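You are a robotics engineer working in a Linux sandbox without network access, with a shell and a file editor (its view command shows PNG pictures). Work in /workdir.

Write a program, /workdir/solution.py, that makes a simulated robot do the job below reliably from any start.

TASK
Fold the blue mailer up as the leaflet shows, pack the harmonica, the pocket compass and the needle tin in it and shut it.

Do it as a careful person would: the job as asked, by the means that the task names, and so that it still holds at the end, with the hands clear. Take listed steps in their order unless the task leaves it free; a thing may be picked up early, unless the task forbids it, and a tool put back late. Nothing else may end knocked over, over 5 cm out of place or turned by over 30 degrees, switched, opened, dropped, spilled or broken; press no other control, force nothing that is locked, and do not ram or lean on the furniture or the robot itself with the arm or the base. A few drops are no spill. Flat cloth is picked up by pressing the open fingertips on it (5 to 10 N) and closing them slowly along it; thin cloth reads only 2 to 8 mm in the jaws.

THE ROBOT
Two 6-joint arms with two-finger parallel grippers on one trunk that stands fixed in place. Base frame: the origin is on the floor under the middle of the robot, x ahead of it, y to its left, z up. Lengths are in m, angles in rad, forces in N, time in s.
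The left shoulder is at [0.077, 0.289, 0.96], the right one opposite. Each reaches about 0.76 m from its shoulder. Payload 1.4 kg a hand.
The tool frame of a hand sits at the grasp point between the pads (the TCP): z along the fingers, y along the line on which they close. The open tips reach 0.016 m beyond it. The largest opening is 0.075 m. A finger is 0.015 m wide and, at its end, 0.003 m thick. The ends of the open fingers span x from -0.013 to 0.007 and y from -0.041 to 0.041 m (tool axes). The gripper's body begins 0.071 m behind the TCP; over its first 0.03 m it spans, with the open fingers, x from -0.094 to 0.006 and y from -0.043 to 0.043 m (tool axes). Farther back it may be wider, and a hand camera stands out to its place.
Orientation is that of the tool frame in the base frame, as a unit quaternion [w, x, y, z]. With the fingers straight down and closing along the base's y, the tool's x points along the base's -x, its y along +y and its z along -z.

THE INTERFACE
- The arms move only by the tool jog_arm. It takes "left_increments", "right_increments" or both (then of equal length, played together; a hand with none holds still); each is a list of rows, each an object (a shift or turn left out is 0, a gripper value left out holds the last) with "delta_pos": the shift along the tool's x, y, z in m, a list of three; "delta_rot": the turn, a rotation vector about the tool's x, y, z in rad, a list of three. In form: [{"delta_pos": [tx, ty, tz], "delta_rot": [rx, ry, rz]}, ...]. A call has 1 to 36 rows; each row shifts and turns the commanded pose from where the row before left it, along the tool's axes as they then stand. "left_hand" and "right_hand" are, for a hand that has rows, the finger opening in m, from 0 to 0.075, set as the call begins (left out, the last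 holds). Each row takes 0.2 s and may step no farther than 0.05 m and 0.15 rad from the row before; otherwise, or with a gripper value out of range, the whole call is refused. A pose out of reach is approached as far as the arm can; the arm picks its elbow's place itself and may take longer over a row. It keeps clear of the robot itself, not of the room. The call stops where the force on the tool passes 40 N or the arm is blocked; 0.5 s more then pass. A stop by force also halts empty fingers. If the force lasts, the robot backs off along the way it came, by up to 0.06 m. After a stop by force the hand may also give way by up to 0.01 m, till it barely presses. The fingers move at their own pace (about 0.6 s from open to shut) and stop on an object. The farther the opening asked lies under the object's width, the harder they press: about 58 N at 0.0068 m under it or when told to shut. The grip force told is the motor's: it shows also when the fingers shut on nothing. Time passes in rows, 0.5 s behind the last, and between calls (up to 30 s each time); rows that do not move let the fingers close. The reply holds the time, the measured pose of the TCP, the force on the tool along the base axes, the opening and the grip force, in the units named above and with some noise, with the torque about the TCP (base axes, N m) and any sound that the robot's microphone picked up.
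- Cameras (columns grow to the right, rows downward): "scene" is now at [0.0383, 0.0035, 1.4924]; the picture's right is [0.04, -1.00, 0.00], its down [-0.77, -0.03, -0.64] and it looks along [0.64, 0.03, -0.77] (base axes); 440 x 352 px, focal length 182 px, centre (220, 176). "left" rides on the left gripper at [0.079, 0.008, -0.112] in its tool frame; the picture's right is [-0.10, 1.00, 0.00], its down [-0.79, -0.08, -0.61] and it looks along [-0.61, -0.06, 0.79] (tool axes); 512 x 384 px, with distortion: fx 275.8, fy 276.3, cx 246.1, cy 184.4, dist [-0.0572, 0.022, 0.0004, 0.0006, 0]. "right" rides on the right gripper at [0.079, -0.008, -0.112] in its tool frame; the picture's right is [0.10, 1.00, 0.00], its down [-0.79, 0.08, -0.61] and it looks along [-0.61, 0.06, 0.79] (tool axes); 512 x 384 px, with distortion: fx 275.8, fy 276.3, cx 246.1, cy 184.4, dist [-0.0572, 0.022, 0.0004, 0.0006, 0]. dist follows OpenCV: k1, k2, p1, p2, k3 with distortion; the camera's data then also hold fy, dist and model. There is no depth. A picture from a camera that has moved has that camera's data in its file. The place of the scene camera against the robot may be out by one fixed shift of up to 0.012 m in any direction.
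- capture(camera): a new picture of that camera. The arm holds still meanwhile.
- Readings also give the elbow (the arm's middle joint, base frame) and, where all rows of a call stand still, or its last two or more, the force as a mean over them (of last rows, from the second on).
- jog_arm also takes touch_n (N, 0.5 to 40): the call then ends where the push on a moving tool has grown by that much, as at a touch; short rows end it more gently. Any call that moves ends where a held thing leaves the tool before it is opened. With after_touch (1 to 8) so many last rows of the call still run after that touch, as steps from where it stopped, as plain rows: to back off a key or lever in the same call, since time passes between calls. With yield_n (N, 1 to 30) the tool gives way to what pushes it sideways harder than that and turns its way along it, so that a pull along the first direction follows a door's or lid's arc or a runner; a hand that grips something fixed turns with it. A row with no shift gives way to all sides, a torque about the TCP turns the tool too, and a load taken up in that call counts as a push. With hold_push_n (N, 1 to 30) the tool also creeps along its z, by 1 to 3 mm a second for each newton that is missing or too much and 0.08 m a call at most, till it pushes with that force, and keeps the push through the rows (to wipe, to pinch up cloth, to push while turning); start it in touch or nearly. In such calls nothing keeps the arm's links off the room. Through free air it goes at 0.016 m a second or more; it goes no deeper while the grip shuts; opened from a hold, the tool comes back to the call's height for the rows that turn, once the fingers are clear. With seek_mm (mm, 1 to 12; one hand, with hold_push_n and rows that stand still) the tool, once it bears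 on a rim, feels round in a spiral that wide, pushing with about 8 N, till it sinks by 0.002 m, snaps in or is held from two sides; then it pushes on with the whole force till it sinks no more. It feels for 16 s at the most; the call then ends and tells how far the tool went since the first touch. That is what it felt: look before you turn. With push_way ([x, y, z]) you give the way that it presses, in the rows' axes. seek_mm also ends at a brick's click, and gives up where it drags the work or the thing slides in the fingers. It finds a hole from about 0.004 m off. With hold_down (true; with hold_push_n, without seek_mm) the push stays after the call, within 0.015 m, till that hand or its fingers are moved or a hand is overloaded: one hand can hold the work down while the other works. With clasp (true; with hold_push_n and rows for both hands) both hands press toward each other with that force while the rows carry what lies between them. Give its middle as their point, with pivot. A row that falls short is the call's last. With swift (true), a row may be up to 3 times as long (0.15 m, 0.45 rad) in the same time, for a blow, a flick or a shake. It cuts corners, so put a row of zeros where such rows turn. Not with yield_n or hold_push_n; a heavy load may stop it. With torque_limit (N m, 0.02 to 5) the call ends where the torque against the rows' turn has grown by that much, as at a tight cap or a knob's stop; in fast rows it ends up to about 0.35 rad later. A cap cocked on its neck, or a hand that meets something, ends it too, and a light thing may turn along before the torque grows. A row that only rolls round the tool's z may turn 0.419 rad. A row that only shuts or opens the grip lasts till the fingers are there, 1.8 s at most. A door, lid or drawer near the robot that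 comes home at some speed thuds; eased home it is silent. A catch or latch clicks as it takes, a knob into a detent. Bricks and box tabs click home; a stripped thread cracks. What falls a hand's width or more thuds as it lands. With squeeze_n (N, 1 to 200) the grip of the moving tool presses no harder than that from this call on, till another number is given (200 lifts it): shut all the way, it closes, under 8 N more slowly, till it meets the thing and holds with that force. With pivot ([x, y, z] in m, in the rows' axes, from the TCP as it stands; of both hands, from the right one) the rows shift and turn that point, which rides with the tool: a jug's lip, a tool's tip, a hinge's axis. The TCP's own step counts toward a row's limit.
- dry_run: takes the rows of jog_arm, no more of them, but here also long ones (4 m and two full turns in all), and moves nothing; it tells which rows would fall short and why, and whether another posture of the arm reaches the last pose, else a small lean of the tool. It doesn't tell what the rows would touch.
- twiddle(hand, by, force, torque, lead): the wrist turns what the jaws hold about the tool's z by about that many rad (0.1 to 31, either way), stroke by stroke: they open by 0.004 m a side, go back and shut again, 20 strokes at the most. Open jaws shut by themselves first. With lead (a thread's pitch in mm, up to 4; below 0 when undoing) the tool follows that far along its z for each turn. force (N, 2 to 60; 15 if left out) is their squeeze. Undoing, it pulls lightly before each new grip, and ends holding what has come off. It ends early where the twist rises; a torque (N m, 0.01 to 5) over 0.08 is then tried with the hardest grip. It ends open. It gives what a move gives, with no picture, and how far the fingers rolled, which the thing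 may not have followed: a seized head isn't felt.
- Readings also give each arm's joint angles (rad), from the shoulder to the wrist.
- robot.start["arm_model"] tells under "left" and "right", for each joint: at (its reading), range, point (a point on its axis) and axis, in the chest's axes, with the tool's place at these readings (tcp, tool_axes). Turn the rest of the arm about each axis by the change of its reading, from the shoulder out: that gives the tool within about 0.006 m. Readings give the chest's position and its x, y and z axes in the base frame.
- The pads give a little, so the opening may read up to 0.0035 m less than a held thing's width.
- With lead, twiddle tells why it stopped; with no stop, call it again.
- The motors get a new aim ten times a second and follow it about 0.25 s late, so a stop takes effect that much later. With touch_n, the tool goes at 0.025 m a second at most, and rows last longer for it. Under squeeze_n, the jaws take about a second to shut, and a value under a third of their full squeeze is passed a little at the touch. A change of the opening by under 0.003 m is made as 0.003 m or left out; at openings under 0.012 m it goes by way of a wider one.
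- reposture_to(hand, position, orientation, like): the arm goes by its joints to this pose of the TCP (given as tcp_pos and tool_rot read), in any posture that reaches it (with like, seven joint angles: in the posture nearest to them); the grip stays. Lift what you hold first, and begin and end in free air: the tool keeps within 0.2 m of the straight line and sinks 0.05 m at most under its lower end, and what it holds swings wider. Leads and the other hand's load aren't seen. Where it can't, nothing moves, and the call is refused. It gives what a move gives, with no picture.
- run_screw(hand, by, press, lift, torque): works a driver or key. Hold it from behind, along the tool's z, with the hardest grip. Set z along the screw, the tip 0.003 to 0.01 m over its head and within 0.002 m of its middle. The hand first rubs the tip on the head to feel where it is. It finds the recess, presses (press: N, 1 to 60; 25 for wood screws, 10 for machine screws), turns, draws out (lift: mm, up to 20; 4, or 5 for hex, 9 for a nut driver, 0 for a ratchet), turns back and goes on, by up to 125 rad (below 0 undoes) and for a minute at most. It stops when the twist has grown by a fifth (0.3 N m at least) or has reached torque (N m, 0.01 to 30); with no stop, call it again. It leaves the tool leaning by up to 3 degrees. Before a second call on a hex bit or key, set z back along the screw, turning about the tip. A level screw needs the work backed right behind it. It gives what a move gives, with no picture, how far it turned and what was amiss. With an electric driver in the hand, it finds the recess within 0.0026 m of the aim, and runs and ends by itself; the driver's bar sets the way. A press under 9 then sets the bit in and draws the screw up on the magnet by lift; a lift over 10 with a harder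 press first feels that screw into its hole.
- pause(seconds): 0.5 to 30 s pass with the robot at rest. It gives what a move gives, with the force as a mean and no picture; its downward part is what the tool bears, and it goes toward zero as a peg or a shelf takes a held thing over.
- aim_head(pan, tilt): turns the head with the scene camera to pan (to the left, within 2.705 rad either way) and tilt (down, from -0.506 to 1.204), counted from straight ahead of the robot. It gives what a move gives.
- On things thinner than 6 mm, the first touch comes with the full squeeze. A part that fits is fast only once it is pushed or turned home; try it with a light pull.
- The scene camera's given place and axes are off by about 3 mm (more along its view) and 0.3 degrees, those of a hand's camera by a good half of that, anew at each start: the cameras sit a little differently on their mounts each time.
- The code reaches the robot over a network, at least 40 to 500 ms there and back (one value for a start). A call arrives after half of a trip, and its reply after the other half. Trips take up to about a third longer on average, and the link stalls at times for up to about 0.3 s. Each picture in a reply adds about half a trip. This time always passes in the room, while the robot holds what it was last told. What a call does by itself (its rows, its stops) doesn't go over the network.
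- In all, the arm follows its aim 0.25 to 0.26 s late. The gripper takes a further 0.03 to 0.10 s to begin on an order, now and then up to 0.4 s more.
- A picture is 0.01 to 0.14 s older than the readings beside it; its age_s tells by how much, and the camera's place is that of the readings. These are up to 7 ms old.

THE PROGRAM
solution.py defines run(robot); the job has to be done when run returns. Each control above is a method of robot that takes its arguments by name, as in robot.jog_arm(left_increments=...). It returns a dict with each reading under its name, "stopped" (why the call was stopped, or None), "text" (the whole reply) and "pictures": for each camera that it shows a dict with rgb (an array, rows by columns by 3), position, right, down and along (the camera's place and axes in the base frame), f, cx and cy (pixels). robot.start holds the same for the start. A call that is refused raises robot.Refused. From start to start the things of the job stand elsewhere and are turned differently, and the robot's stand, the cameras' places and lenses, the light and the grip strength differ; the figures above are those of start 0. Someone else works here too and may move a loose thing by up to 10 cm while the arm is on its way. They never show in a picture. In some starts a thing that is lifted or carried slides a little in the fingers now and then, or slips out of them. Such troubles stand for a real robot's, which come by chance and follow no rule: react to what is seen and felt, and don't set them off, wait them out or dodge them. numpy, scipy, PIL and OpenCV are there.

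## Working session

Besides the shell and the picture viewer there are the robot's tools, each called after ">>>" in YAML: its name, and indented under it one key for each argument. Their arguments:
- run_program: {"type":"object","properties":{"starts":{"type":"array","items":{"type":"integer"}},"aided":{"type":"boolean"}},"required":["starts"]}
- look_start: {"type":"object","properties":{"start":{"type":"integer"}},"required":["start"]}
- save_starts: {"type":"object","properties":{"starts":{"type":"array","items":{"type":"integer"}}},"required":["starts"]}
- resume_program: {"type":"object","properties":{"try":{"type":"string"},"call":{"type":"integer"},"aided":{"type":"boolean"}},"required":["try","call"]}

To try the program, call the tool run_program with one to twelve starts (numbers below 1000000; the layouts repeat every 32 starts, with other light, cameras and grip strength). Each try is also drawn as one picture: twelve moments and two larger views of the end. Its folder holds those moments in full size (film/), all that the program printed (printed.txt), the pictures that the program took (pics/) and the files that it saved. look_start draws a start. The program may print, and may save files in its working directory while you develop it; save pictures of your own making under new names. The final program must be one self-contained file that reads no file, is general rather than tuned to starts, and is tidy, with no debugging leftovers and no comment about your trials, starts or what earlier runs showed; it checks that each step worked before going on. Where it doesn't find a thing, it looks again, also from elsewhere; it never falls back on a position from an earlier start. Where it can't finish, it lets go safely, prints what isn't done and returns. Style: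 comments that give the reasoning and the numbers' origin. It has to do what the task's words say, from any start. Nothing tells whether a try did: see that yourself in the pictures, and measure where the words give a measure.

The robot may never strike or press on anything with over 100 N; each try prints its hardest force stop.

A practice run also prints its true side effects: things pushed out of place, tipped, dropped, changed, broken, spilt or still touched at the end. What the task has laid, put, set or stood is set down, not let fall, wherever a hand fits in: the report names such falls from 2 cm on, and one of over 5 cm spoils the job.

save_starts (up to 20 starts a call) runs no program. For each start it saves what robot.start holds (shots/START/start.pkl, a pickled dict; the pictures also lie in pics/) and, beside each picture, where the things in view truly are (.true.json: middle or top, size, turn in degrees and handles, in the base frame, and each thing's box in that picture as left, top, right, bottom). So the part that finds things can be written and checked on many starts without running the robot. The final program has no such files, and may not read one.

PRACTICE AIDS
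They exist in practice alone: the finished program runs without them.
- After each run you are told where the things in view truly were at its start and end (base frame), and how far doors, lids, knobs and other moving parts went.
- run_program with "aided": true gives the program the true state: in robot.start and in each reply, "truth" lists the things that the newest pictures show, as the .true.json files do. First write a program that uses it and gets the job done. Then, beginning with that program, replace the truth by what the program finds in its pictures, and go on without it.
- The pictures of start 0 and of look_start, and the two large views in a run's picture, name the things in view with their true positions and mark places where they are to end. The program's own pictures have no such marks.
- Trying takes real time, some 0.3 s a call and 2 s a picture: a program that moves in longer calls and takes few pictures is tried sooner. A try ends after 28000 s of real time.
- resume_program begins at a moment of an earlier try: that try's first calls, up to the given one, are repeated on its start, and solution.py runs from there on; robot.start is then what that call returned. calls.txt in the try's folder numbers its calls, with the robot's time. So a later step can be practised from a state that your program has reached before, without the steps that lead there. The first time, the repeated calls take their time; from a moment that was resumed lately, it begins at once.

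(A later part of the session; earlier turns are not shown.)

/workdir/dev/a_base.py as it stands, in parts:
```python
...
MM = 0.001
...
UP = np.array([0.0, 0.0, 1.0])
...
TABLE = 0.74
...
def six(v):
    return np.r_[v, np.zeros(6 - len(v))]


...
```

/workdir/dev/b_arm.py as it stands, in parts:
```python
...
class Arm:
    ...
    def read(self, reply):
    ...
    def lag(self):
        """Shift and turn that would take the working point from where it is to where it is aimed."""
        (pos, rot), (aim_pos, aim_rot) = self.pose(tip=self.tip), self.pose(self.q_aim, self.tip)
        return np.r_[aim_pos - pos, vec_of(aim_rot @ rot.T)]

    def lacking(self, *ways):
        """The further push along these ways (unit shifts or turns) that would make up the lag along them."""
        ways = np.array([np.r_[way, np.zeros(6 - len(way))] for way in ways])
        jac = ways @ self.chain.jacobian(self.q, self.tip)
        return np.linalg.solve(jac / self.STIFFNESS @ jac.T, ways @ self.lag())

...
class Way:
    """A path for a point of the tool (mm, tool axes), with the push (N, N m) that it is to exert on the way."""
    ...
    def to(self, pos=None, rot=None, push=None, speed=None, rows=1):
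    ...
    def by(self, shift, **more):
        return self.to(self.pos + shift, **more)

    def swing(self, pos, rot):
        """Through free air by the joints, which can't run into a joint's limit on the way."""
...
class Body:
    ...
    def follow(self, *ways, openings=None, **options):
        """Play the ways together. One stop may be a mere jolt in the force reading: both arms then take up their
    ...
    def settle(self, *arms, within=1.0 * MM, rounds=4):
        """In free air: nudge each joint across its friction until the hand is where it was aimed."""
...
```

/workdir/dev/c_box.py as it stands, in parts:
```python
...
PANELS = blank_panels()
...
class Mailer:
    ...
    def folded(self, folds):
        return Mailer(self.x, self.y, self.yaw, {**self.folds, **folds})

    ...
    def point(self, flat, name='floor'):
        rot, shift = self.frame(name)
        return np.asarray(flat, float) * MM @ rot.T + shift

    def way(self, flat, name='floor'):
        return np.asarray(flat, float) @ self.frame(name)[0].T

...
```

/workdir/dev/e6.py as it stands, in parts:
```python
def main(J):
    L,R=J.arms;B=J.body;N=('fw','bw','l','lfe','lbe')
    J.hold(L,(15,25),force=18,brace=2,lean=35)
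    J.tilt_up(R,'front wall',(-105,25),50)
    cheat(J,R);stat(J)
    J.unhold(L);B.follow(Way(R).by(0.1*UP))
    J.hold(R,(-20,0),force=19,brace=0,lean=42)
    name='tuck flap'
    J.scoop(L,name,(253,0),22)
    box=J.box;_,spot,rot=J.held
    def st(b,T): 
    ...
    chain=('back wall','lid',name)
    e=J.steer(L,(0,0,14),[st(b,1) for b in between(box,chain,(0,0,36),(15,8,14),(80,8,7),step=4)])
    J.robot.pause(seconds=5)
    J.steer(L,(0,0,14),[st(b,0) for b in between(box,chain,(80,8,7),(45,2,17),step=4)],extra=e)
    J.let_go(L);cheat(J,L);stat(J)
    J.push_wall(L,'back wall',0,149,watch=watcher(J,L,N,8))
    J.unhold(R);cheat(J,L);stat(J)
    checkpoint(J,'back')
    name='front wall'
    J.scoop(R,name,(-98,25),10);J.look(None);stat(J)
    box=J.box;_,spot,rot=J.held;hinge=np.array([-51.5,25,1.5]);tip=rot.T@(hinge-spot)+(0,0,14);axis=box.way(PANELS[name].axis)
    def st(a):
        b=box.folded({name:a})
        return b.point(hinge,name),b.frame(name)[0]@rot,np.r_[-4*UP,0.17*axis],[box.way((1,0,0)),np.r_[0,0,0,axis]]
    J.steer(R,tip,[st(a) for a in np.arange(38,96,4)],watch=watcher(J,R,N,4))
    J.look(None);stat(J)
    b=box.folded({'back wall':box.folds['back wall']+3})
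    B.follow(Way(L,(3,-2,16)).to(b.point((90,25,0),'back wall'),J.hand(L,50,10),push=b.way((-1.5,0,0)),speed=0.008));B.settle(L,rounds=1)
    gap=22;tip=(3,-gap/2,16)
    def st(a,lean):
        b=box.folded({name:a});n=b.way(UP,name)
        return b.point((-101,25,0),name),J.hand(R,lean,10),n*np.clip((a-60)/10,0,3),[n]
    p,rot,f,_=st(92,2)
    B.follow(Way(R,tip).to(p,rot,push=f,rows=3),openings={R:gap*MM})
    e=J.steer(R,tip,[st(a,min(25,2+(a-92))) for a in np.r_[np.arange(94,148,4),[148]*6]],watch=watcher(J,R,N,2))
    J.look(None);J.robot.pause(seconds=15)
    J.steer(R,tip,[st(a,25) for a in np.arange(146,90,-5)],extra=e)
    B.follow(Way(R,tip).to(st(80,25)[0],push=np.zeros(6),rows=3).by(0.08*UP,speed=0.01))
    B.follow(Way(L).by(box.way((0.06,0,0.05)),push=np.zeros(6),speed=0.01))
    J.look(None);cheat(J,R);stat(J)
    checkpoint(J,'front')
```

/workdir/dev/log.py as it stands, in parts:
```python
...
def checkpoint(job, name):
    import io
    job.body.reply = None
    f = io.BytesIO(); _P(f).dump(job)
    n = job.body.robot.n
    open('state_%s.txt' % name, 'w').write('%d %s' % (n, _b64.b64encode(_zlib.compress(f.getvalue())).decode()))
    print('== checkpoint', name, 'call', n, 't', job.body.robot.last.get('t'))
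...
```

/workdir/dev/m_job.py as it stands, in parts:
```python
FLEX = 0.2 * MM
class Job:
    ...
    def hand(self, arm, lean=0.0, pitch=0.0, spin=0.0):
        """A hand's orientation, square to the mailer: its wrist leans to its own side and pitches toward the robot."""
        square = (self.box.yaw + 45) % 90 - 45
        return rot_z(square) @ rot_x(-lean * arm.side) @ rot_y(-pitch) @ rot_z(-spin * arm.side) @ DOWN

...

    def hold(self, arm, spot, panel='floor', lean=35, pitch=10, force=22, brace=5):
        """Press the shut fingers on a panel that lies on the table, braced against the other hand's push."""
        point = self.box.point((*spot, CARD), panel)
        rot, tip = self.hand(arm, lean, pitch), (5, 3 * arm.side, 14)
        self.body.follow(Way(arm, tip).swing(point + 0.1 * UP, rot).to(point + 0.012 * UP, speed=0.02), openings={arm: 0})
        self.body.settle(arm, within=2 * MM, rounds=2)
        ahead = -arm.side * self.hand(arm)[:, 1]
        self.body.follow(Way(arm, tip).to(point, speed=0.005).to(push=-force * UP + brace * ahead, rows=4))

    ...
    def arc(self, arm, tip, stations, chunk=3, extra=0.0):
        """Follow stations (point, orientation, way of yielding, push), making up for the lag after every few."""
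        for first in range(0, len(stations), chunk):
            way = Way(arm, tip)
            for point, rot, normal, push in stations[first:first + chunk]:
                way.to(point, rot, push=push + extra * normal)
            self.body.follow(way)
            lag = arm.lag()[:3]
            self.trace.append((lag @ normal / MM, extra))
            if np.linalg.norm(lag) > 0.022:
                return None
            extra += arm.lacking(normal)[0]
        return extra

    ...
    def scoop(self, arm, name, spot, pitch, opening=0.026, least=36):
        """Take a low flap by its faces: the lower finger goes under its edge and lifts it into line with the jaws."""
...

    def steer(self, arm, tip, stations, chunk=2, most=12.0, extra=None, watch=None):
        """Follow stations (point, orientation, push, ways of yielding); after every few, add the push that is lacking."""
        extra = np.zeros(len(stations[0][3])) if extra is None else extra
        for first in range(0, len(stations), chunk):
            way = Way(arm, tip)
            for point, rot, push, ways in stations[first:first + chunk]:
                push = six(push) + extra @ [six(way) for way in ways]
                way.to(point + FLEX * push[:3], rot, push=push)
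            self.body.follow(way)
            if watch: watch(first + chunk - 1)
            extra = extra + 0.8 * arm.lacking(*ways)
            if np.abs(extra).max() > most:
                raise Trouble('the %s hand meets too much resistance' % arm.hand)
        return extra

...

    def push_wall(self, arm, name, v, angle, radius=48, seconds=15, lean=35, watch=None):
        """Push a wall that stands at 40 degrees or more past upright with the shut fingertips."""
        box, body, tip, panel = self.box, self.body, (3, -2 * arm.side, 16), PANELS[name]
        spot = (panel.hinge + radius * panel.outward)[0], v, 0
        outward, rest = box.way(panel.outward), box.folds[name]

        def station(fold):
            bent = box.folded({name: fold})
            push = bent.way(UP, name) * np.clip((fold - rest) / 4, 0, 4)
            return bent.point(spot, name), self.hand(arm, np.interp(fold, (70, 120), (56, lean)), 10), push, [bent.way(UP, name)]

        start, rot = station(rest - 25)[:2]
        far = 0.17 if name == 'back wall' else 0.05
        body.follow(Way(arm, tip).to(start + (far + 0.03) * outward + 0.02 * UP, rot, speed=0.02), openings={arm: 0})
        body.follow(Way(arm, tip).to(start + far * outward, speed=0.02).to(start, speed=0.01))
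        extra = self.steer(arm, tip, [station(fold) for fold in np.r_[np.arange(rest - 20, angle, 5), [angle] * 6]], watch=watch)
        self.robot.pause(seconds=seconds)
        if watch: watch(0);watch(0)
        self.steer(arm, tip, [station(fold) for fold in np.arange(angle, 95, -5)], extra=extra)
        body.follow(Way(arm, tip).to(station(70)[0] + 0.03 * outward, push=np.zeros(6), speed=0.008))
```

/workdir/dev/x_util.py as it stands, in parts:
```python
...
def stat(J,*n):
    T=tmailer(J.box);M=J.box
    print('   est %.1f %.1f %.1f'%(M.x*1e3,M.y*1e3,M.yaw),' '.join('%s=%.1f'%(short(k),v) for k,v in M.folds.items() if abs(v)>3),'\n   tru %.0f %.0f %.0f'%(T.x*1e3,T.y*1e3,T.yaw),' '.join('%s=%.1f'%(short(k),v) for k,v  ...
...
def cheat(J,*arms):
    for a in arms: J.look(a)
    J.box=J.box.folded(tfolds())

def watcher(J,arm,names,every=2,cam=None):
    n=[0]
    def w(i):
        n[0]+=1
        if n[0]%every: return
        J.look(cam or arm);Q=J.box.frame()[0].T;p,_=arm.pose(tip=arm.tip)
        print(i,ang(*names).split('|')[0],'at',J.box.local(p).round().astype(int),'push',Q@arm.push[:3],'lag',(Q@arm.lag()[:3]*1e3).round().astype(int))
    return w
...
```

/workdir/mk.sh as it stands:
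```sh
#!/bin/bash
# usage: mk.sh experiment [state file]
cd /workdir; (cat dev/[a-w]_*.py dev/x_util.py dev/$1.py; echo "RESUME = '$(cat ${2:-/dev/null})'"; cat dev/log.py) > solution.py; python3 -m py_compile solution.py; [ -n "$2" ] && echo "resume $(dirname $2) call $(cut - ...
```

```bash
cd /workdir && python3 - <<'E'
s=open('dev/m_job.py').read()
s=s.replace("extra=None, watch=None):","extra=None, watch=None, brace=None):")
s=s.replace("""            self.body.follow(way)
            if watch""","""            if brace is None:
                self.body.follow(way)
            else:
                other = self.body.other(arm)
                more = np.clip(0.8 * other.lacking(brace)[0], -2, 2) * six(brace)
                self.body.follow(way, Way(other, other.tip / MM).to(push=other.push + more))
            if watch""")
open('dev/m_job.py','w').write(s)
s=open('dev/e6.py').read()
a=s.index("    J.hold(L,(15");b=s.index("    name='front wall'")
s=s[:a]+s[b:]
s=s.replace("    J.scoop(R,","    cheat(J,R);stat(J);B.follow(Way(R).by(np.array([0,-0.1,-0.03])));cheat(J,R);stat(J)\n    J.scoop(R,")
s=s.replace("""    b=box.folded({'back wall':box.folds['back wall']+3})
    B.follow(Way(L,(3,-2,16)).to(b.point((90,25,0),'back wall'),J.hand(L,50,10),push=b.way((-1.5,0,0)),speed=0.008));B.settle(L,rounds=1)
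""","""    box.x,box.y=np.array([box.x,box.y])-R.lag()[:2]
    B.follow(Way(L,(3,-2,16)).to(box.point((70,25,9)),J.hand(L,50,10),speed=0.01));B.settle(L,rounds=2)
    B.follow(Way(L,(3,-2,16)).to(box.point((54,25,9)),push=box.way((-1.5,0,0)),speed=0.005))
""")
s=s.replace("n*np.clip((a-60)/10,0,3),[n]","n*np.clip((a-60)/10,0,3)-1.5*b.way(PANELS[name].outward,name)*(a<120),[n]")
s=s.replace("watch=watcher(J,R,N,2))","watch=watcher(J,R,N,2),brace=box.way((1,0,0)))")
s=s.replace("np.arange(146,90,-5)],extra=e)","np.arange(146,90,-5)],extra=e,brace=box.way((1,0,0)))")
open('dev/e6.py','w').write(s)
E
./mk.sh e6 runs/037_start24/state_back.txt
```

```text
resume runs/037_start24 call 212
```

>>> resume_program:
  try: "runs/037_start24"
  call: 212
  aided: true

```text
start 24: the program ran to its end; ended at 362 s after 40 calls; force stops 1, the hardest at 40 N; side effects: order box front is still touched; order box back is still touched; picture: runs/038_start24/film.png
truly, at the start (base frame, m): blue mailer middle [0.516, 0.025, 0.741], turned 5.0 degrees; harmonica middle [0.409, -0.269, 0.748], turned -166.0 degrees; blue mailer inside top [0.515, 0.029, 0.743], turned 5.0 degrees; pocket compass middle [0.431, -0.373, 0.748], turned -74.0 degrees; needle tin middle [0.592, 0.411, 0.748], turned -175.0 degrees; blue mailer left front ear middle [0.416, -0.067, 0.741], turned to -0.0 degrees (shut 90.0, open 0.0); blue mailer left inner wall middle [0.328, 0.007, 0.741], turned to -0.0 degrees (shut 90.0, open 0.0); blue mailer left wall top middle [0.362, 0.01, 0.741], turned to -0.0 degrees (shut 90.0, open 0.0); blue mailer left outer wall middle [0.396, 0.013, 0.741], turned to -0.0 degrees (shut 90.0, open 0.0); blue mailer front wall middle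 [0.524, -0.058, 0.741], turned to 0.0 degrees (shut 90.0, open 0.0); blue mailer left back ear middle [0.401, 0.096, 0.741], turned to 0.0 degrees (shut 90.0, open 0.0); blue mailer left lid wing middle [0.401, 0.179, 0.741], turned to 0.0 degrees (shut 90.0, open 0.0); blue mailer back wall middle [0.508, 0.107, 0.741], turned to -0.0 degrees (shut 90.0, open 0.0); blue mailer lid middle [0.5, 0.188, 0.741], turned to -0.0 degrees (shut 90.0, open 0.0); blue mailer right front ear middle [0.63, -0.047, 0.741], turned to -0.0 degrees (shut 90.0, open 0.0); blue mailer tuck flap middle [0.493, 0.266, 0.741], turned to -0.0 degrees (shut 90.0, open 0.0)
truly, at the end (base frame, m): blue mailer middle [0.415, -0.024, 0.742], turned 1.0 degrees; harmonica middle [0.409, -0.269, 0.748], turned -166.0 degrees; blue mailer inside top [0.414, -0.02, 0.743], turned 1.0 degrees; pocket compass middle [0.431, -0.373, 0.748], turned -74.0 degrees; blue mailer front wall middle [0.415, -0.059, 0.768], turned to 121.8 degrees (shut 90.0, open 0.0); blue mailer back wall middle [0.413, 0.033, 0.773], turned to 78.5 degrees (shut 90.0, open 0.0); blue mailer left back ear middle [0.306, 0.031, 0.771], turned to -1.4 degrees (shut 90.0, open 0.0); blue mailer left front ear middle [0.308, -0.063, 0.767], turned to 0.0 degrees (shut 90.0, open 0.0); blue mailer lid middle [0.413, 0.049, 0.853], turned to -0.2 degrees (shut 90.0, open 0.0); blue mailer left outer wall middle [0.295, -0.027, 0.742], turned to 0.4 degrees (shut 90.0, open 0.0); blue mailer left lid wing middle [0.313, 0.047, 0.853], turned to 0.2 degrees (shut 90.0, open 0.0); blue mailer right front ear middle [0.523, -0.057, 0.767], turned to 0.0 degrees (shut 90.0, open 0.0); blue mailer left wall top middle [0.26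, -0.028, 0.742], turned to -0.0 degrees (shut 90.0, open 0.0); blue mailer right outer wall middle [0.535, -0.021, 0.742], turned to 0.1 degrees (shut 90.0, open 0.0); blue mailer right lid wing middle [0.513, 0.052, 0.853], turned to 0.2 degrees (shut 90.0, open 0.0); blue mailer left inner wall middle [0.226, -0.029, 0.742], turned to -0.0 degrees (shut 90.0, open 0.0)
truly, parts that move: blue mailer left front ear turns from 90 (shut) to 0 (open) degrees: -0 at the start, -0 to -0 on the way, 0 at the end; blue mailer left inner wall turns from 90 (shut) to 0 (open) degrees: -0 at the start, -0 to -0 on the way, -0 at the end; blue mailer left wall top turns from 90 (shut) to 0 (open) degrees: -0 at the start, -0 to -0 on the way, -0 at the end; blue mailer left outer wall turns from 90 (shut) to 0 (open) degrees: -0 at the start, -0 to 0.5 on the way, 0.4 at the end; blue mailer front wall turns from 90 (shut) to 0 (open) degrees: 0 at the start, 0 to 121.8 on the way, 121.8 at the end; blue mailer left back ear turns from 90 (shut) to 0 (open) degrees: 0 at the start, -14.6 to 0.2 on the way, -1.4 at the end; blue mailer left lid wing turns from 90 (shut) to 0 (open) degrees: 0 at the start, 0 to 0.2 on the way, 0.2 at the end; blue mailer back wall turns from 90 (shut) to 0 (open) degrees: -0 at the start, -0.1 to 141.9 on the way, 78.5 at the end
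   est 419.1 -26.2 93.8 fw=18.6 bw=83.2 tf=16.8 
   tru 420 -30 94 fw=18.6 bw=83.2 tf=16.8 lbe=-1.4 rbe=-1.4
   est 419.1 -26.2 93.8 fw=18.6 bw=83.2 tf=16.8 
   tru 420 -30 94 fw=18.6 bw=83.2 tf=16.8 lbe=-1.4 rbe=-1.4
   est 419.1 -26.2 93.8 fw=36.0 bw=83.2 tf=16.8 
   tru 420 -27 93 fw=31.3 bw=78.4 tf=16.8 lbe=-1.4 rbe=-1.4
7 fw=63.6 bw=78.4 l=-0.3 lfe=0.0 lbe=-1.4  at [-50  29  -3] push [ 0.5  0.  -4. ] lag [-1 -4  4]
15 fw=92.7 bw=78.4 l=-0.2 lfe=0.0 lbe=-1.4  at [-50  29  -4] push [ 0.9 -0.  -4. ] lag [-1 -4  5]
   est 419.1 -26.2 93.8 fw=36.0 bw=83.2 tf=16.8 
   tru 416 -23 94 fw=92.7 bw=78.4 tf=16.8 lbe=-1.4 rbe=-1.4
3 fw=91.1 bw=78.5 l=-0.2 lfe=0.0 lbe=-1.4  at [-48  25  45] push [ 3.3 -0.  -2.5] lag [9 0 4]
7 fw=112.1 bw=78.5 l=-0.2 lfe=0.0 lbe=-1.4  at [-36  29  34] push [ 6.   0.  -3.7] lag [10 -4 10]
11 fw=119.3 bw=78.5 l=-0.2 lfe=0.0 lbe=-1.4  at [-32  30  30] push [ 6.7  0.  -7.5] lag [17 -5  4]
Traceback (most recent call last):
  File "solution.py", line 1194, in run
    try: main(job)
         ~~~~^^^^^
  File "solution.py", line 1134, in main
    e=J.steer(R,tip,[st(a,min(25,2+(a-92))) for a in np.r_[np.arange(94,148,4),[148]*6]],watch=watcher(J,R,N,2),brace=box.way((1,0,0)))
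  File "solution.py", line 1018, in steer
    raise Trouble('the %s hand meets too much resistance' % arm.hand)
<run_path>.Trouble: the right hand meets too much resistance
```

```bash
cd /workdir && python3 - <<'E'
s=open('dev/e6.py').read()
s=s.replace("    cheat(J,R);stat(J);B.follow(Way(R).by(np.array([0,-0.1,-0.03])));cheat(J,R);stat(J)\n","    B.follow(Way(L).by(np.array([0,0.05,0.0])))\n")
s=s.replace("gap=22;","gap=44;")
s=s.replace("-1.5*b.way(PANELS[name].outward,name)*(a<120)","-0.7*b.way(PANELS[name].outward,name)*(a<110)")
s=s.replace("b.point((-101,25,0),name),J.hand(R,lean,10)","b.point((-104,25,0),name),J.hand(R,lean,10)")
s=s.replace("    B.follow(Way(R,tip).to(p,rot,push=f,rows=3),openings={R:gap*MM})\n","""    for g in (12,22,33,44):
        B.follow(Way(R,(3,-g/2,16)).to(p,rot,push=f,rows=1),openings={R:g*MM})
""")
s=s.replace("watch=watcher(J,R,N,2),brace","watch=watcher(J,R,N,3),brace")
open('dev/e6.py','w').write(s)
E
./mk.sh e6 runs/037_start24/state_back.txt
```

```text
resume runs/037_start24 call 212
```

>>> resume_program:
  try: "runs/037_start24"
  call: 212
  aided: true

```text
start 24: the program ran to its end; ended at 365 s after 40 calls; force stops 0; side effects: order box is still touched; order box front is still touched; order box back is still touched; order box lid is still touched; picture: runs/039_start24/film.png
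truly, at the start (base frame, m): blue mailer middle [0.516, 0.025, 0.741], turned 5.0 degrees; harmonica middle [0.409, -0.269, 0.748], turned -166.0 degrees; blue mailer inside top [0.515, 0.029, 0.743], turned 5.0 degrees; pocket compass middle [0.431, -0.373, 0.748], turned -74.0 degrees; needle tin middle [0.592, 0.411, 0.748], turned -175.0 degrees; blue mailer left front ear middle [0.416, -0.067, 0.741], turned to -0.0 degrees (shut 90.0, open 0.0); blue mailer left inner wall middle [0.328, 0.007, 0.741], turned to -0.0 degrees (shut 90.0, open 0.0); blue mailer left wall top middle [0.362, 0.01, 0.741], turned to -0.0 degrees (shut 90.0, open 0.0); blue mailer left outer wall middle [0.396, 0.013, 0.741], turned to -0.0 degrees (shut 90.0, open 0.0); blue mailer front wall middle [0.524, -0.058, 0.741], turned to 0.0 degrees (shut 90.0, open 0.0); blue mailer left back ear middle [0.401, 0.096, 0.741], turned to 0.0 degrees (shut 90.0, open 0.0); blue mailer left lid wing middle [0.401, 0.179, 0.741], turned to 0.0 degrees (shut 90.0, open 0.0); blue mailer back wall middle [0.508, 0.107, 0.741], turned to -0.0 degrees (shut 90.0, open 0.0); blue mailer lid middle [0.5, 0.188, 0.741], turned to -0.0 degrees (shut 90.0, open 0.0); blue mailer right front ear middle [0.63, -0.047, 0.741], turned to -0.0 degrees (shut 90.0, open 0.0); blue mailer tuck flap middle [0.493, 0.266, 0.741], turned to -0.0 degrees (shut 90.0, open 0.0)
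truly, at the end (base frame, m): blue mailer middle [0.421, -0.014, 0.769], turned 5.0 degrees; harmonica middle [0.409, -0.269, 0.748], turned -166.0 degrees; blue mailer inside top [0.421, -0.01, 0.769], turned 5.0 degrees; pocket compass middle [0.431, -0.373, 0.748], turned -74.0 degrees; blue mailer back wall middle [0.416, 0.043, 0.771], turned to 97.2 degrees (shut 90.0, open 0.0); blue mailer front wall middle [0.425, -0.056, 0.828], turned to 60.7 degrees (shut 90.0, open 0.0); blue mailer left back ear middle [0.309, 0.033, 0.769], turned to -1.4 degrees (shut 90.0, open 0.0); blue mailer left front ear middle [0.318, -0.066, 0.827], turned to 0.0 degrees (shut 90.0, open 0.0); blue mailer lid middle [0.413, 0.076, 0.845], turned to 0.4 degrees (shut 90.0, open 0.0); blue mailer left outer wall middle [0.301, -0.025, 0.77], turned to 0.7 degrees (shut 90.0, open 0.0); blue mailer left lid wing middle [0.313, 0.067, 0.845], turned to 0.2 degrees (shut 90.0, open 0.0); blue mailer right back ear middle [0.523, 0.052, 0.769], turned to -1.3 degrees (shut 90.0, open 0.0); blue mailer left wall top middle [0.267, -0.028, 0.77], turned to -0.0 degrees (shut 90.0, open 0.0); blue mailer right outer wall middle [0.541, -0.003, 0.769], turned to 0.1 degrees (shut 90.0, open 0.0); blue mailer right lid wing middle [0.513, 0.085, 0.844], turned to 0.2 degrees (shut 90.0, open 0.0); blue mailer left inner wall middle [0.233, -0.031, 0.771], turned to -0.0 degrees (shut 90.0, open 0.0)
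truly, parts that move: blue mailer left front ear turns from 90 (shut) to 0 (open) degrees: -0 at the start, -0 to -0 on the way, 0 at the end; blue mailer left inner wall turns from 90 (shut) to 0 (open) degrees: -0 at the start, -0 to -0 on the way, -0 at the end; blue mailer left wall top turns from 90 (shut) to 0 (open) degrees: -0 at the start, -0 to -0 on the way, -0 at the end; blue mailer left outer wall turns from 90 (shut) to 0 (open) degrees: -0 at the start, -0 to 0.7 on the way, 0.7 at the end; blue mailer front wall turns from 90 (shut) to 0 (open) degrees: 0 at the start, 0 to 89 on the way, 60.7 at the end; blue mailer left back ear turns from 90 (shut) to 0 (open) degrees: 0 at the start, -1.4 to 0 on the way, -1.4 at the end; blue mailer left lid wing turns from 90 (shut) to 0 (open) degrees: 0 at the start, 0 to 0.2 on the way, 0.2 at the end; blue mailer back wall turns from 90 (shut) to 0 (open) degrees: -0 at the start, -0 to 102.4 on the way, 97.2 at the end
   est 419.1 -26.2 93.8 fw=36.0 bw=83.2 tf=16.8 
   tru 421 -24 94 fw=30.8 bw=78.5 tf=16.8 lbe=-1.4 rbe=-1.4
7 fw=62.2 bw=78.4 l=-0.3 lfe=0.0 lbe=-1.4  at [-52  26   0] push [-0.1 -0.  -4. ] lag [ 1 -1  0]
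15 fw=87.3 bw=78.4 l=-0.3 lfe=0.0 lbe=-1.4  at [-50  26   6] push [ 0.6  0.  -4. ] lag [-2 -1 -5]
   est 419.1 -26.2 93.8 fw=36.0 bw=83.2 tf=16.8 
   tru 419 -21 94 fw=87.3 bw=78.4 tf=16.8 lbe=-1.4 rbe=-1.4
5 fw=59.2 bw=90.6 l=-0.3 lfe=0.0 lbe=-1.4  at [-42  24  53] push [ 4.   0.  -1.8] lag [11  1 -4]
11 fw=59.8 bw=97.8 l=0.4 lfe=0.0 lbe=-1.4  at [-23  25  39] push [ 8.5 -0.  -9.4] lag [12  0 -3]
Traceback (most recent call last):
  File "solution.py", line 1195, in run
    try: main(job)
         ~~~~^^^^^
  File "solution.py", line 1135, in main
    e=J.steer(R,tip,[st(a,min(25,2+(a-92))) for a in np.r_[np.arange(94,148,4),[148]*6]],watch=watcher(J,R,N,3),brace=box.way((1,0,0)))
  File "solution.py", line 1018, in steer
    raise Trouble('the %s hand meets too much resistance' % arm.hand)
<run_path>.Trouble: the right hand meets too much resistance
```

```bash
cd /workdir && python3 - <<'E'
s=open('dev/m_job.py').read()
a=s.index("    def steer(");b=s.index("    def push_wall(")
s=s[:a]+'''    def steer(self, arm, tip, stations, most, chunk=2, extra=None, watch=None):
        """Follow stations (point, orientation, push, ways of yielding). After every few, add the push that is
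        lacking along each of these ways, up to the most given for it."""
        extra = np.zeros(len(most)) if extra is None else extra
        for first in range(0, len(stations), chunk):
            way = Way(arm, tip)
            for point, rot, push, ways in stations[first:first + chunk]:
                push = six(push) + extra @ [six(way) for way in ways]
                way.to(point + FLEX * push[:3], rot, push=push)
            self.body.follow(way)
            if watch: watch(first + chunk - 1)
            extra = np.clip(extra + 0.8 * arm.lacking(*ways), -np.array(most), most)
        return extra

    def tilt_up(self, arm, name, spot, angle, pitch=8, seconds=0, watch=None):
        """Slide one finger's pad under a flap whose edge is off the table, and raise it."""
        box, body, gap = self.box, self.body, 40
        tip = (3, gap / 2 * arm.side, 16)
        outward = box.folded({name: 0}).way(PANELS[name].outward, name)
        under = box.point((*spot, 0), name) + 0.008 * outward
        under[2] = max(TABLE + 0.004, under[2] - 0.008)
        body.follow(Way(arm, tip).swing(under + 0.035 * outward + 0.05 * UP, self.hand(arm, 53, pitch))
                    .to(under + 0.025 * outward, speed=0.012), openings={arm: gap * MM})
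        body.settle(arm, within=1.5 * MM, rounds=2)
        body.follow(Way(arm, tip).to(under, speed=0.005))

        def station(fold):
            bent = box.folded({name: fold})
            normal, along = bent.way(UP, name), bent.way(PANELS[name].outward, name)
            return bent.point((*spot, 0), name), self.hand(arm, np.interp(fold, (0, 120), (53, 38)), pitch), 3 * normal, [normal, along]

        folds = np.r_[np.arange(box.folds[name], angle, 4), [angle] * 6]
        extra = self.steer(arm, tip, [station(fold) for fold in folds], (9, 2.5), watch=watch)
        if seconds:
            self.robot.pause(seconds=seconds)
        self.steer(arm, tip, [station(fold) for fold in np.arange(angle, 0.65 * angle, -5)], (9, 2.5), extra=extra)
        body.follow(Way(arm, tip).to(station(0.4 * angle)[0] + 0.01 * outward, push=np.zeros(6), speed=0.008).by(0.035 * outward, speed=0.01))

'''+s[b:]
s=s.replace("[angle] * 6]], watch=watch)","[angle] * 6]], (9, 2.5), watch=watch)").replace("np.arange(angle, 95, -5)], extra=extra)","np.arange(angle, 95, -5)], (9, 2.5), extra=extra)")
s=s.replace("10), push, [bent.way(UP, name)]","10), push, [bent.way(UP, name), bent.way(panel.outward, name)]")
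s=s.replace("Way(arm, tip).swing(point + 0.1 * UP, rot).to(point + 0.012 * UP, speed=0.02), openings={arm: 0})","Way(arm, tip).swing(point + (0.1 * UP if via is None else via), rot).to(point + 0.012 * UP, speed=0.02), openings={arm: 0})")
s=s.replace("force=22, brace=5):","force=22, brace=5, via=None):")
open('dev/m_job.py','w').write(s)
E
cat > dev/e7.py <<'E'
def main(J):
    L,R=J.arms;B=J.body;N=('fw','bw','l','lfe','lbe');box=J.box
    B.follow(Way(L).by(np.array([-0.03,0.08,0.1])),Way(R).by(np.array([0,-0.1,0.0])))
    B.follow(Way(L,(0,0,14)).swing(box.point((200,170,150)),J.hand(L,10,15)).to(box.point((0,165,130)),J.hand(L,2,25)))
    J.hold(L,(15,70),force=18,brace=2,lean=2,pitch=28,via=box.way((-0.012,0.05,0.1)))
    cheat(J,L);stat(J)
    J.tilt_up(R,'front wall',(-99,-22),146,seconds=15,watch=watcher(J,R,N,3))
    cheat(J,R);stat(J)
    B.follow(Way(L,L.tip/MM).by(-L.lag()[:3]*(1,1,0),push=np.zeros(3),rows=3).by(box.way((-0.01,0.02,0.11)),speed=0.015))
    cheat(J,None,L);stat(J)
    checkpoint(J,'front')
E
./mk.sh e7 runs/037_start24/state_back.txt
```

```text
resume runs/037_start24 call 212
```

>>> resume_program:
  try: "runs/037_start24"
  call: 212
  aided: true

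```text
start 24: the program ran to its end; ended at 395 s after 50 calls; force stops 0; side effects: none; picture: runs/040_start24/film.png
truly, at the start (base frame, m): blue mailer middle [0.516, 0.025, 0.741], turned 5.0 degrees; harmonica middle [0.409, -0.269, 0.748], turned -166.0 degrees; blue mailer inside top [0.515, 0.029, 0.743], turned 5.0 degrees; pocket compass middle [0.431, -0.373, 0.748], turned -74.0 degrees; needle tin middle [0.592, 0.411, 0.748], turned -175.0 degrees; blue mailer left front ear middle [0.416, -0.067, 0.741], turned to -0.0 degrees (shut 90.0, open 0.0); blue mailer left inner wall middle [0.328, 0.007, 0.741], turned to -0.0 degrees (shut 90.0, open 0.0); blue mailer left wall top middle [0.362, 0.01, 0.741], turned to -0.0 degrees (shut 90.0, open 0.0); blue mailer left outer wall middle [0.396, 0.013, 0.741], turned to -0.0 degrees (shut 90.0, open 0.0); blue mailer front wall middle [0.524, -0.058, 0.741], turned to 0.0 degrees (shut 90.0, open 0.0); blue mailer left back ear middle [0.401, 0.096, 0.741], turned to 0.0 degrees (shut 90.0, open 0.0); blue mailer left lid wing middle [0.401, 0.179, 0.741], turned to 0.0 degrees (shut 90.0, open 0.0); blue mailer back wall middle [0.508, 0.107, 0.741], turned to -0.0 degrees (shut 90.0, open 0.0); blue mailer lid middle [0.5, 0.188, 0.741], turned to -0.0 degrees (shut 90.0, open 0.0); blue mailer right front ear middle [0.63, -0.047, 0.741], turned to -0.0 degrees (shut 90.0, open 0.0); blue mailer tuck flap middle [0.493, 0.266, 0.741], turned to -0.0 degrees (shut 90.0, open 0.0)
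truly, at the end (base frame, m): blue mailer middle [0.424, -0.023, 0.741], turned 9.0 degrees; harmonica middle [0.409, -0.269, 0.748], turned -166.0 degrees; blue mailer inside top [0.423, -0.019, 0.743], turned 9.0 degrees; pocket compass middle [0.431, -0.373, 0.748], turned -74.0 degrees; needle tin middle [0.592, 0.411, 0.748], turned -175.0 degrees; blue mailer left lid wing middle [0.314, 0.031, 0.853], turned to 0.1 degrees (shut 90.0, open 0.0); blue mailer front wall middle [0.432, -0.077, 0.773], turned to 84.9 degrees (shut 90.0, open 0.0); blue mailer left back ear middle [0.309, 0.017, 0.771], turned to -1.3 degrees (shut 90.0, open 0.0); blue mailer lid middle [0.413, 0.046, 0.853], turned to -0.5 degrees (shut 90.0, open 0.0); blue mailer left front ear middle [0.326, -0.095, 0.771], turned to -5.7 degrees (shut 90.0, open 0.0); blue mailer right front ear middle [0.538, -0.063, 0.771], turned to -5.7 degrees (shut 90.0, open 0.0); blue mailer left outer wall middle [0.305, -0.041, 0.742], turned to 0.2 degrees (shut 90.0, open 0.0); blue mailer tuck flap middle [0.412, 0.051, 0.93], turned to 16.8 degrees (shut 90.0, open 0.0); blue mailer back wall middle [0.415, 0.033, 0.773], turned to 80.7 degrees (shut 90.0, open 0.0); blue mailer left inner wall middle [0.237, -0.051, 0.742], turned to -0.0 degrees (shut 90.0, open 0.0); blue mailer right outer wall middle [0.542, -0.005, 0.742], turned to 0.0 degrees (shut 90.0, open 0.0)
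truly, parts that move: blue mailer left front ear turns from 90 (shut) to 0 (open) degrees: -0 at the start, -17.2 to -0 on the way, -5.7 at the end; blue mailer left inner wall turns from 90 (shut) to 0 (open) degrees: -0 at the start, -0 to -0 on the way, -0 at the end; blue mailer left wall top turns from 90 (shut) to 0 (open) degrees: -0 at the start, -0 to -0 on the way, -0 at the end; blue mailer left outer wall turns from 90 (shut) to 0 (open) degrees: -0 at the start, -0 to 0.5 on the way, 0.2 at the end; blue mailer front wall turns from 90 (shut) to 0 (open) degrees: 0 at the start, 0 to 142.6 on the way, 84.9 at the end; blue mailer left back ear turns from 90 (shut) to 0 (open) degrees: 0 at the start, -1.4 to 0 on the way, -1.3 at the end; blue mailer left lid wing turns from 90 (shut) to 0 (open) degrees: 0 at the start, 0 to 0.2 on the way, 0.1 at the end; blue mailer back wall turns from 90 (shut) to 0 (open) degrees: -0 at the start, -0 to 83.2 on the way, 80.7 at the end
   est 419.1 -26.2 93.8 fw=18.6 bw=80.7 tf=16.8 
   tru 420 -30 94 fw=18.6 bw=80.7 tf=16.8 lbe=-1.4 rbe=-1.4
5 fw=39.9 bw=80.7 l=-0.6 lfe=0.0 lbe=-1.4  at [-91 -24  28] push [1.8 0.  2. ] lag [1 2 2]
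11 fw=61.5 bw=80.7 l=-0.5 lfe=0.0 lbe=-1.4  at [-74 -27  41] push [ 3.6 -0.   3.4] lag [0 5 3]
17 fw=85.8 bw=80.7 l=-0.5 lfe=0.0 lbe=-1.4  at [-53 -28  51] push [3.9 0.  2.4] lag [-2  6 -2]
23 fw=109.9 bw=80.7 l=-0.5 lfe=0.0 lbe=-1.4  at [-32 -25  51] push [ 3.9 -0.  -0.2] lag [-4  3 -4]
29 fw=132.5 bw=80.7 l=-0.5 lfe=-0.2 lbe=-1.4  at [-16 -23  38] push [ 2.1  0.  -3. ] lag [-3  1 -2]
35 fw=139.8 bw=80.7 l=-0.5 lfe=-9.7 lbe=-1.4  at [-12 -22  32] push [ 2.4  0.  -6.2] lag [ 0  0 -4]
   est 419.1 -26.2 93.8 fw=84.9 bw=80.7 tf=16.8 lfe=-5.7 rfe=-5.7 
   tru 424 -23 99 fw=84.9 bw=80.7 tf=16.8 lfe=-5.7 lbe=-1.3 rfe=-5.7 rbe=-1.3
   est 419.1 -26.2 93.8 fw=84.9 bw=80.7 tf=16.8 lfe=-5.7 rfe=-5.7 
   tru 424 -23 99 fw=84.9 bw=80.7 tf=16.8 lfe=-5.7 lbe=-1.3 rfe=-5.7 rbe=-1.3
== checkpoint front call 262 t None
```

```bash
cd /workdir; ls; ls dev; wc -l dev/*.py; cat mk.sh; cat dev/a_base.py
```

```text
__pycache__
cal1.py
cal2.py
cal3.py
cal4.py
dev
flat1.py
flat2.py
fm.sh
geo.py
kin.py
kp.py
last.sh
lib.py
mk.sh
mont.py
off.py
old
pics
rect.py
runs
shots
solution.py
start0
t1.py
tab.py
top.py
v
a_base.py
b_arm.py
c_box.py
d_see.py
e1.py
e2.py
e3.py
e4.py
e5.py
e6.py
e7.py
log.py
m_job.py
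x_util.py
  131 dev/a_base.py
  266 dev/b_arm.py
   99 dev/c_box.py
  264 dev/d_see.py
   18 dev/e1.py
    7 dev/e2.py
   13 dev/e3.py
   29 dev/e4.py
   25 dev/e5.py
   28 dev/e6.py
   11 dev/e7.py
   54 dev/log.py
  298 dev/m_job.py
   53 dev/x_util.py
 1296 total
#!/bin/bash
# usage: mk.sh experiment [state file]
cd /workdir; (cat dev/[a-w]_*.py dev/x_util.py dev/$1.py; echo "RESUME = '$(cat ${2:-/dev/null})'"; cat dev/log.py) > solution.py; python3 -m py_compile solution.py; [ -n "$2" ] && echo "resume $(dirname $2) call $(cut -d' ' -f1 $2)"
import copy
import re

import numpy as np
import cv2
from scipy.ndimage import map_coordinates
from scipy.spatial.transform import Rotation

MM = 0.001
DEG = np.pi / 180
UP = np.array([0.0, 0.0, 1.0])
DOWN = np.diag([-1.0, 1.0, -1.0])   # fingers down, the hand's camera toward the robot
TABLE = 0.74


class Trouble(Exception):
    """A step has failed in a way that the program can't mend."""


def turn(axis, angle):
    """Rotation matrix about a unit axis (Rodrigues)."""
    x, y, z = axis
    k = np.array([[0, -z, y], [z, 0, -x], [-y, x, 0]])
    return np.eye(3) + np.sin(angle) * k + (1 - np.cos(angle)) * k @ k


def rot_x(deg):
    return turn((1, 0, 0), deg * DEG)


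def rot_y(deg):
    return turn((0, 1, 0), deg * DEG)


def rot_z(deg):
    return turn((0, 0, 1), deg * DEG)


def rot_of(vec):
    angle = np.linalg.norm(vec)
    return turn(vec / angle, angle) if angle > 1e-12 else np.eye(3)


def vec_of(rot):
    if np.trace(rot) > 2.9999:
        return np.array([rot[2, 1] - rot[1, 2], rot[0, 2] - rot[2, 0], rot[1, 0] - rot[0, 1]]) / 2
    return cv2.Rodrigues(np.ascontiguousarray(rot))[0].ravel()


def rot_of_quat(q):
    return Rotation.from_quat([q[1], q[2], q[3], q[0]]).as_matrix()


def unit(v):
    v = np.asarray(v, float)
    return v / np.linalg.norm(v, axis=-1, keepdims=True)


def six(v):
    return np.r_[v, np.zeros(6 - len(v))]


def wrap(deg):
    return (deg + 180) % 360 - 180


def cross(a, b):
    return a[..., [1, 2, 0]] * b[..., [2, 0, 1]] - a[..., [2, 0, 1]] * b[..., [1, 2, 0]]


class Chain:
    """Kinematics of one arm from robot.start['arm_model']."""
    MOVING = [0, 1, 3, 4, 5, 6]   # the third of the seven listed joints has no range

    def __init__(self, start, hand):
        model = start['arm_model'][hand]
        chest = np.array(start['chest position'])
        self.at = np.array(model['at'])[self.MOVING]
        self.low, self.high = np.array(model['range'])[self.MOVING].T
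        self.point = np.array(model['point'])[self.MOVING] + chest
        self.axis = unit(np.array(model['axis'])[self.MOVING])
        self.tcp = np.array(model['tcp']) + chest
        self.rot = Rotation.from_matrix(np.array(model['tool_axes']).T).as_matrix()

    def corrected(self, error):
        """The same arm with its joints' zeros off by error[:6], its foot shifted by error[6:9] and tilted by the rest."""
        twin, tilt, foot = copy.copy(self), rot_of(error[9:]), self.point[0]
        twin.at = self.at - error[:6]
        twin.point, twin.tcp = ((p - foot) @ tilt.T + foot + error[6:9] for p in (self.point, self.tcp))
        twin.axis, twin.rot = self.axis @ tilt.T, tilt @ self.rot
        return twin

    def links(self, q):
        rot, shift, points, axes = np.eye(3), np.zeros(3), [], []
        for point, axis, angle in zip(self.point, self.axis, q - self.at):
            points.append(rot @ point + shift)
            axes.append(rot @ axis)
            step = turn(axis, angle)
            shift = shift + rot @ (point - step @ point)
            rot = rot @ step
        return rot @ self.tcp + shift, rot @ self.rot, np.array(points), np.array(axes)

    def pose(self, q):
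        return self.links(q)[:2]

    def jacobian(self, q, tip=np.zeros(3)):
        """How a point of the tool shifts, and the tool turns, with each joint."""
        pos, rot, points, axes = self.links(q)
        return np.vstack([cross(axes, pos + rot @ tip - points).T, axes.T])

    def solve(self, pos, rot, q, margin=0.0, rounds=30):
        """Joint angles for a pose, from q on, and the miss in m (a turn counts 0.2 m a rad)."""
        for _ in range(rounds):
            p, r, points, axes = self.links(q)
            miss = np.r_[pos - p, 0.2 * vec_of(rot @ r.T)]
            if np.linalg.norm(miss) < 5e-5:
                break
            jac = np.vstack([cross(axes, p - points).T, 0.2 * axes.T])
            step = np.linalg.solve(jac.T @ jac + 5e-5 * np.eye(6), jac.T @ miss)
            step *= min(1.0, 0.5 / np.abs(step).max())
            q = np.clip(q + step, self.low + margin, self.high - margin)
        return q, np.linalg.norm(miss)

    def posture(self, pos, rot, margin=0.0):
        """As solve, but from scratch: elbow up, the arm turned toward where the wrist has to be."""
        wrist = pos + rot @ np.array([-0.044, 0.0, -0.166]) - self.point[0]
        q = np.array([np.arctan2(wrist[1], wrist[0]) * self.axis[0, 2], 0.6, 1.7, 0.7, np.pi / 2, 0.0])
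        _, r, _, axes = self.links(q)
        spin = vec_of(rot @ r.T)
        q[5] = np.clip(spin @ axes[5], self.low[5], self.high[5])
        return self.solve(pos, rot, q, margin)
```

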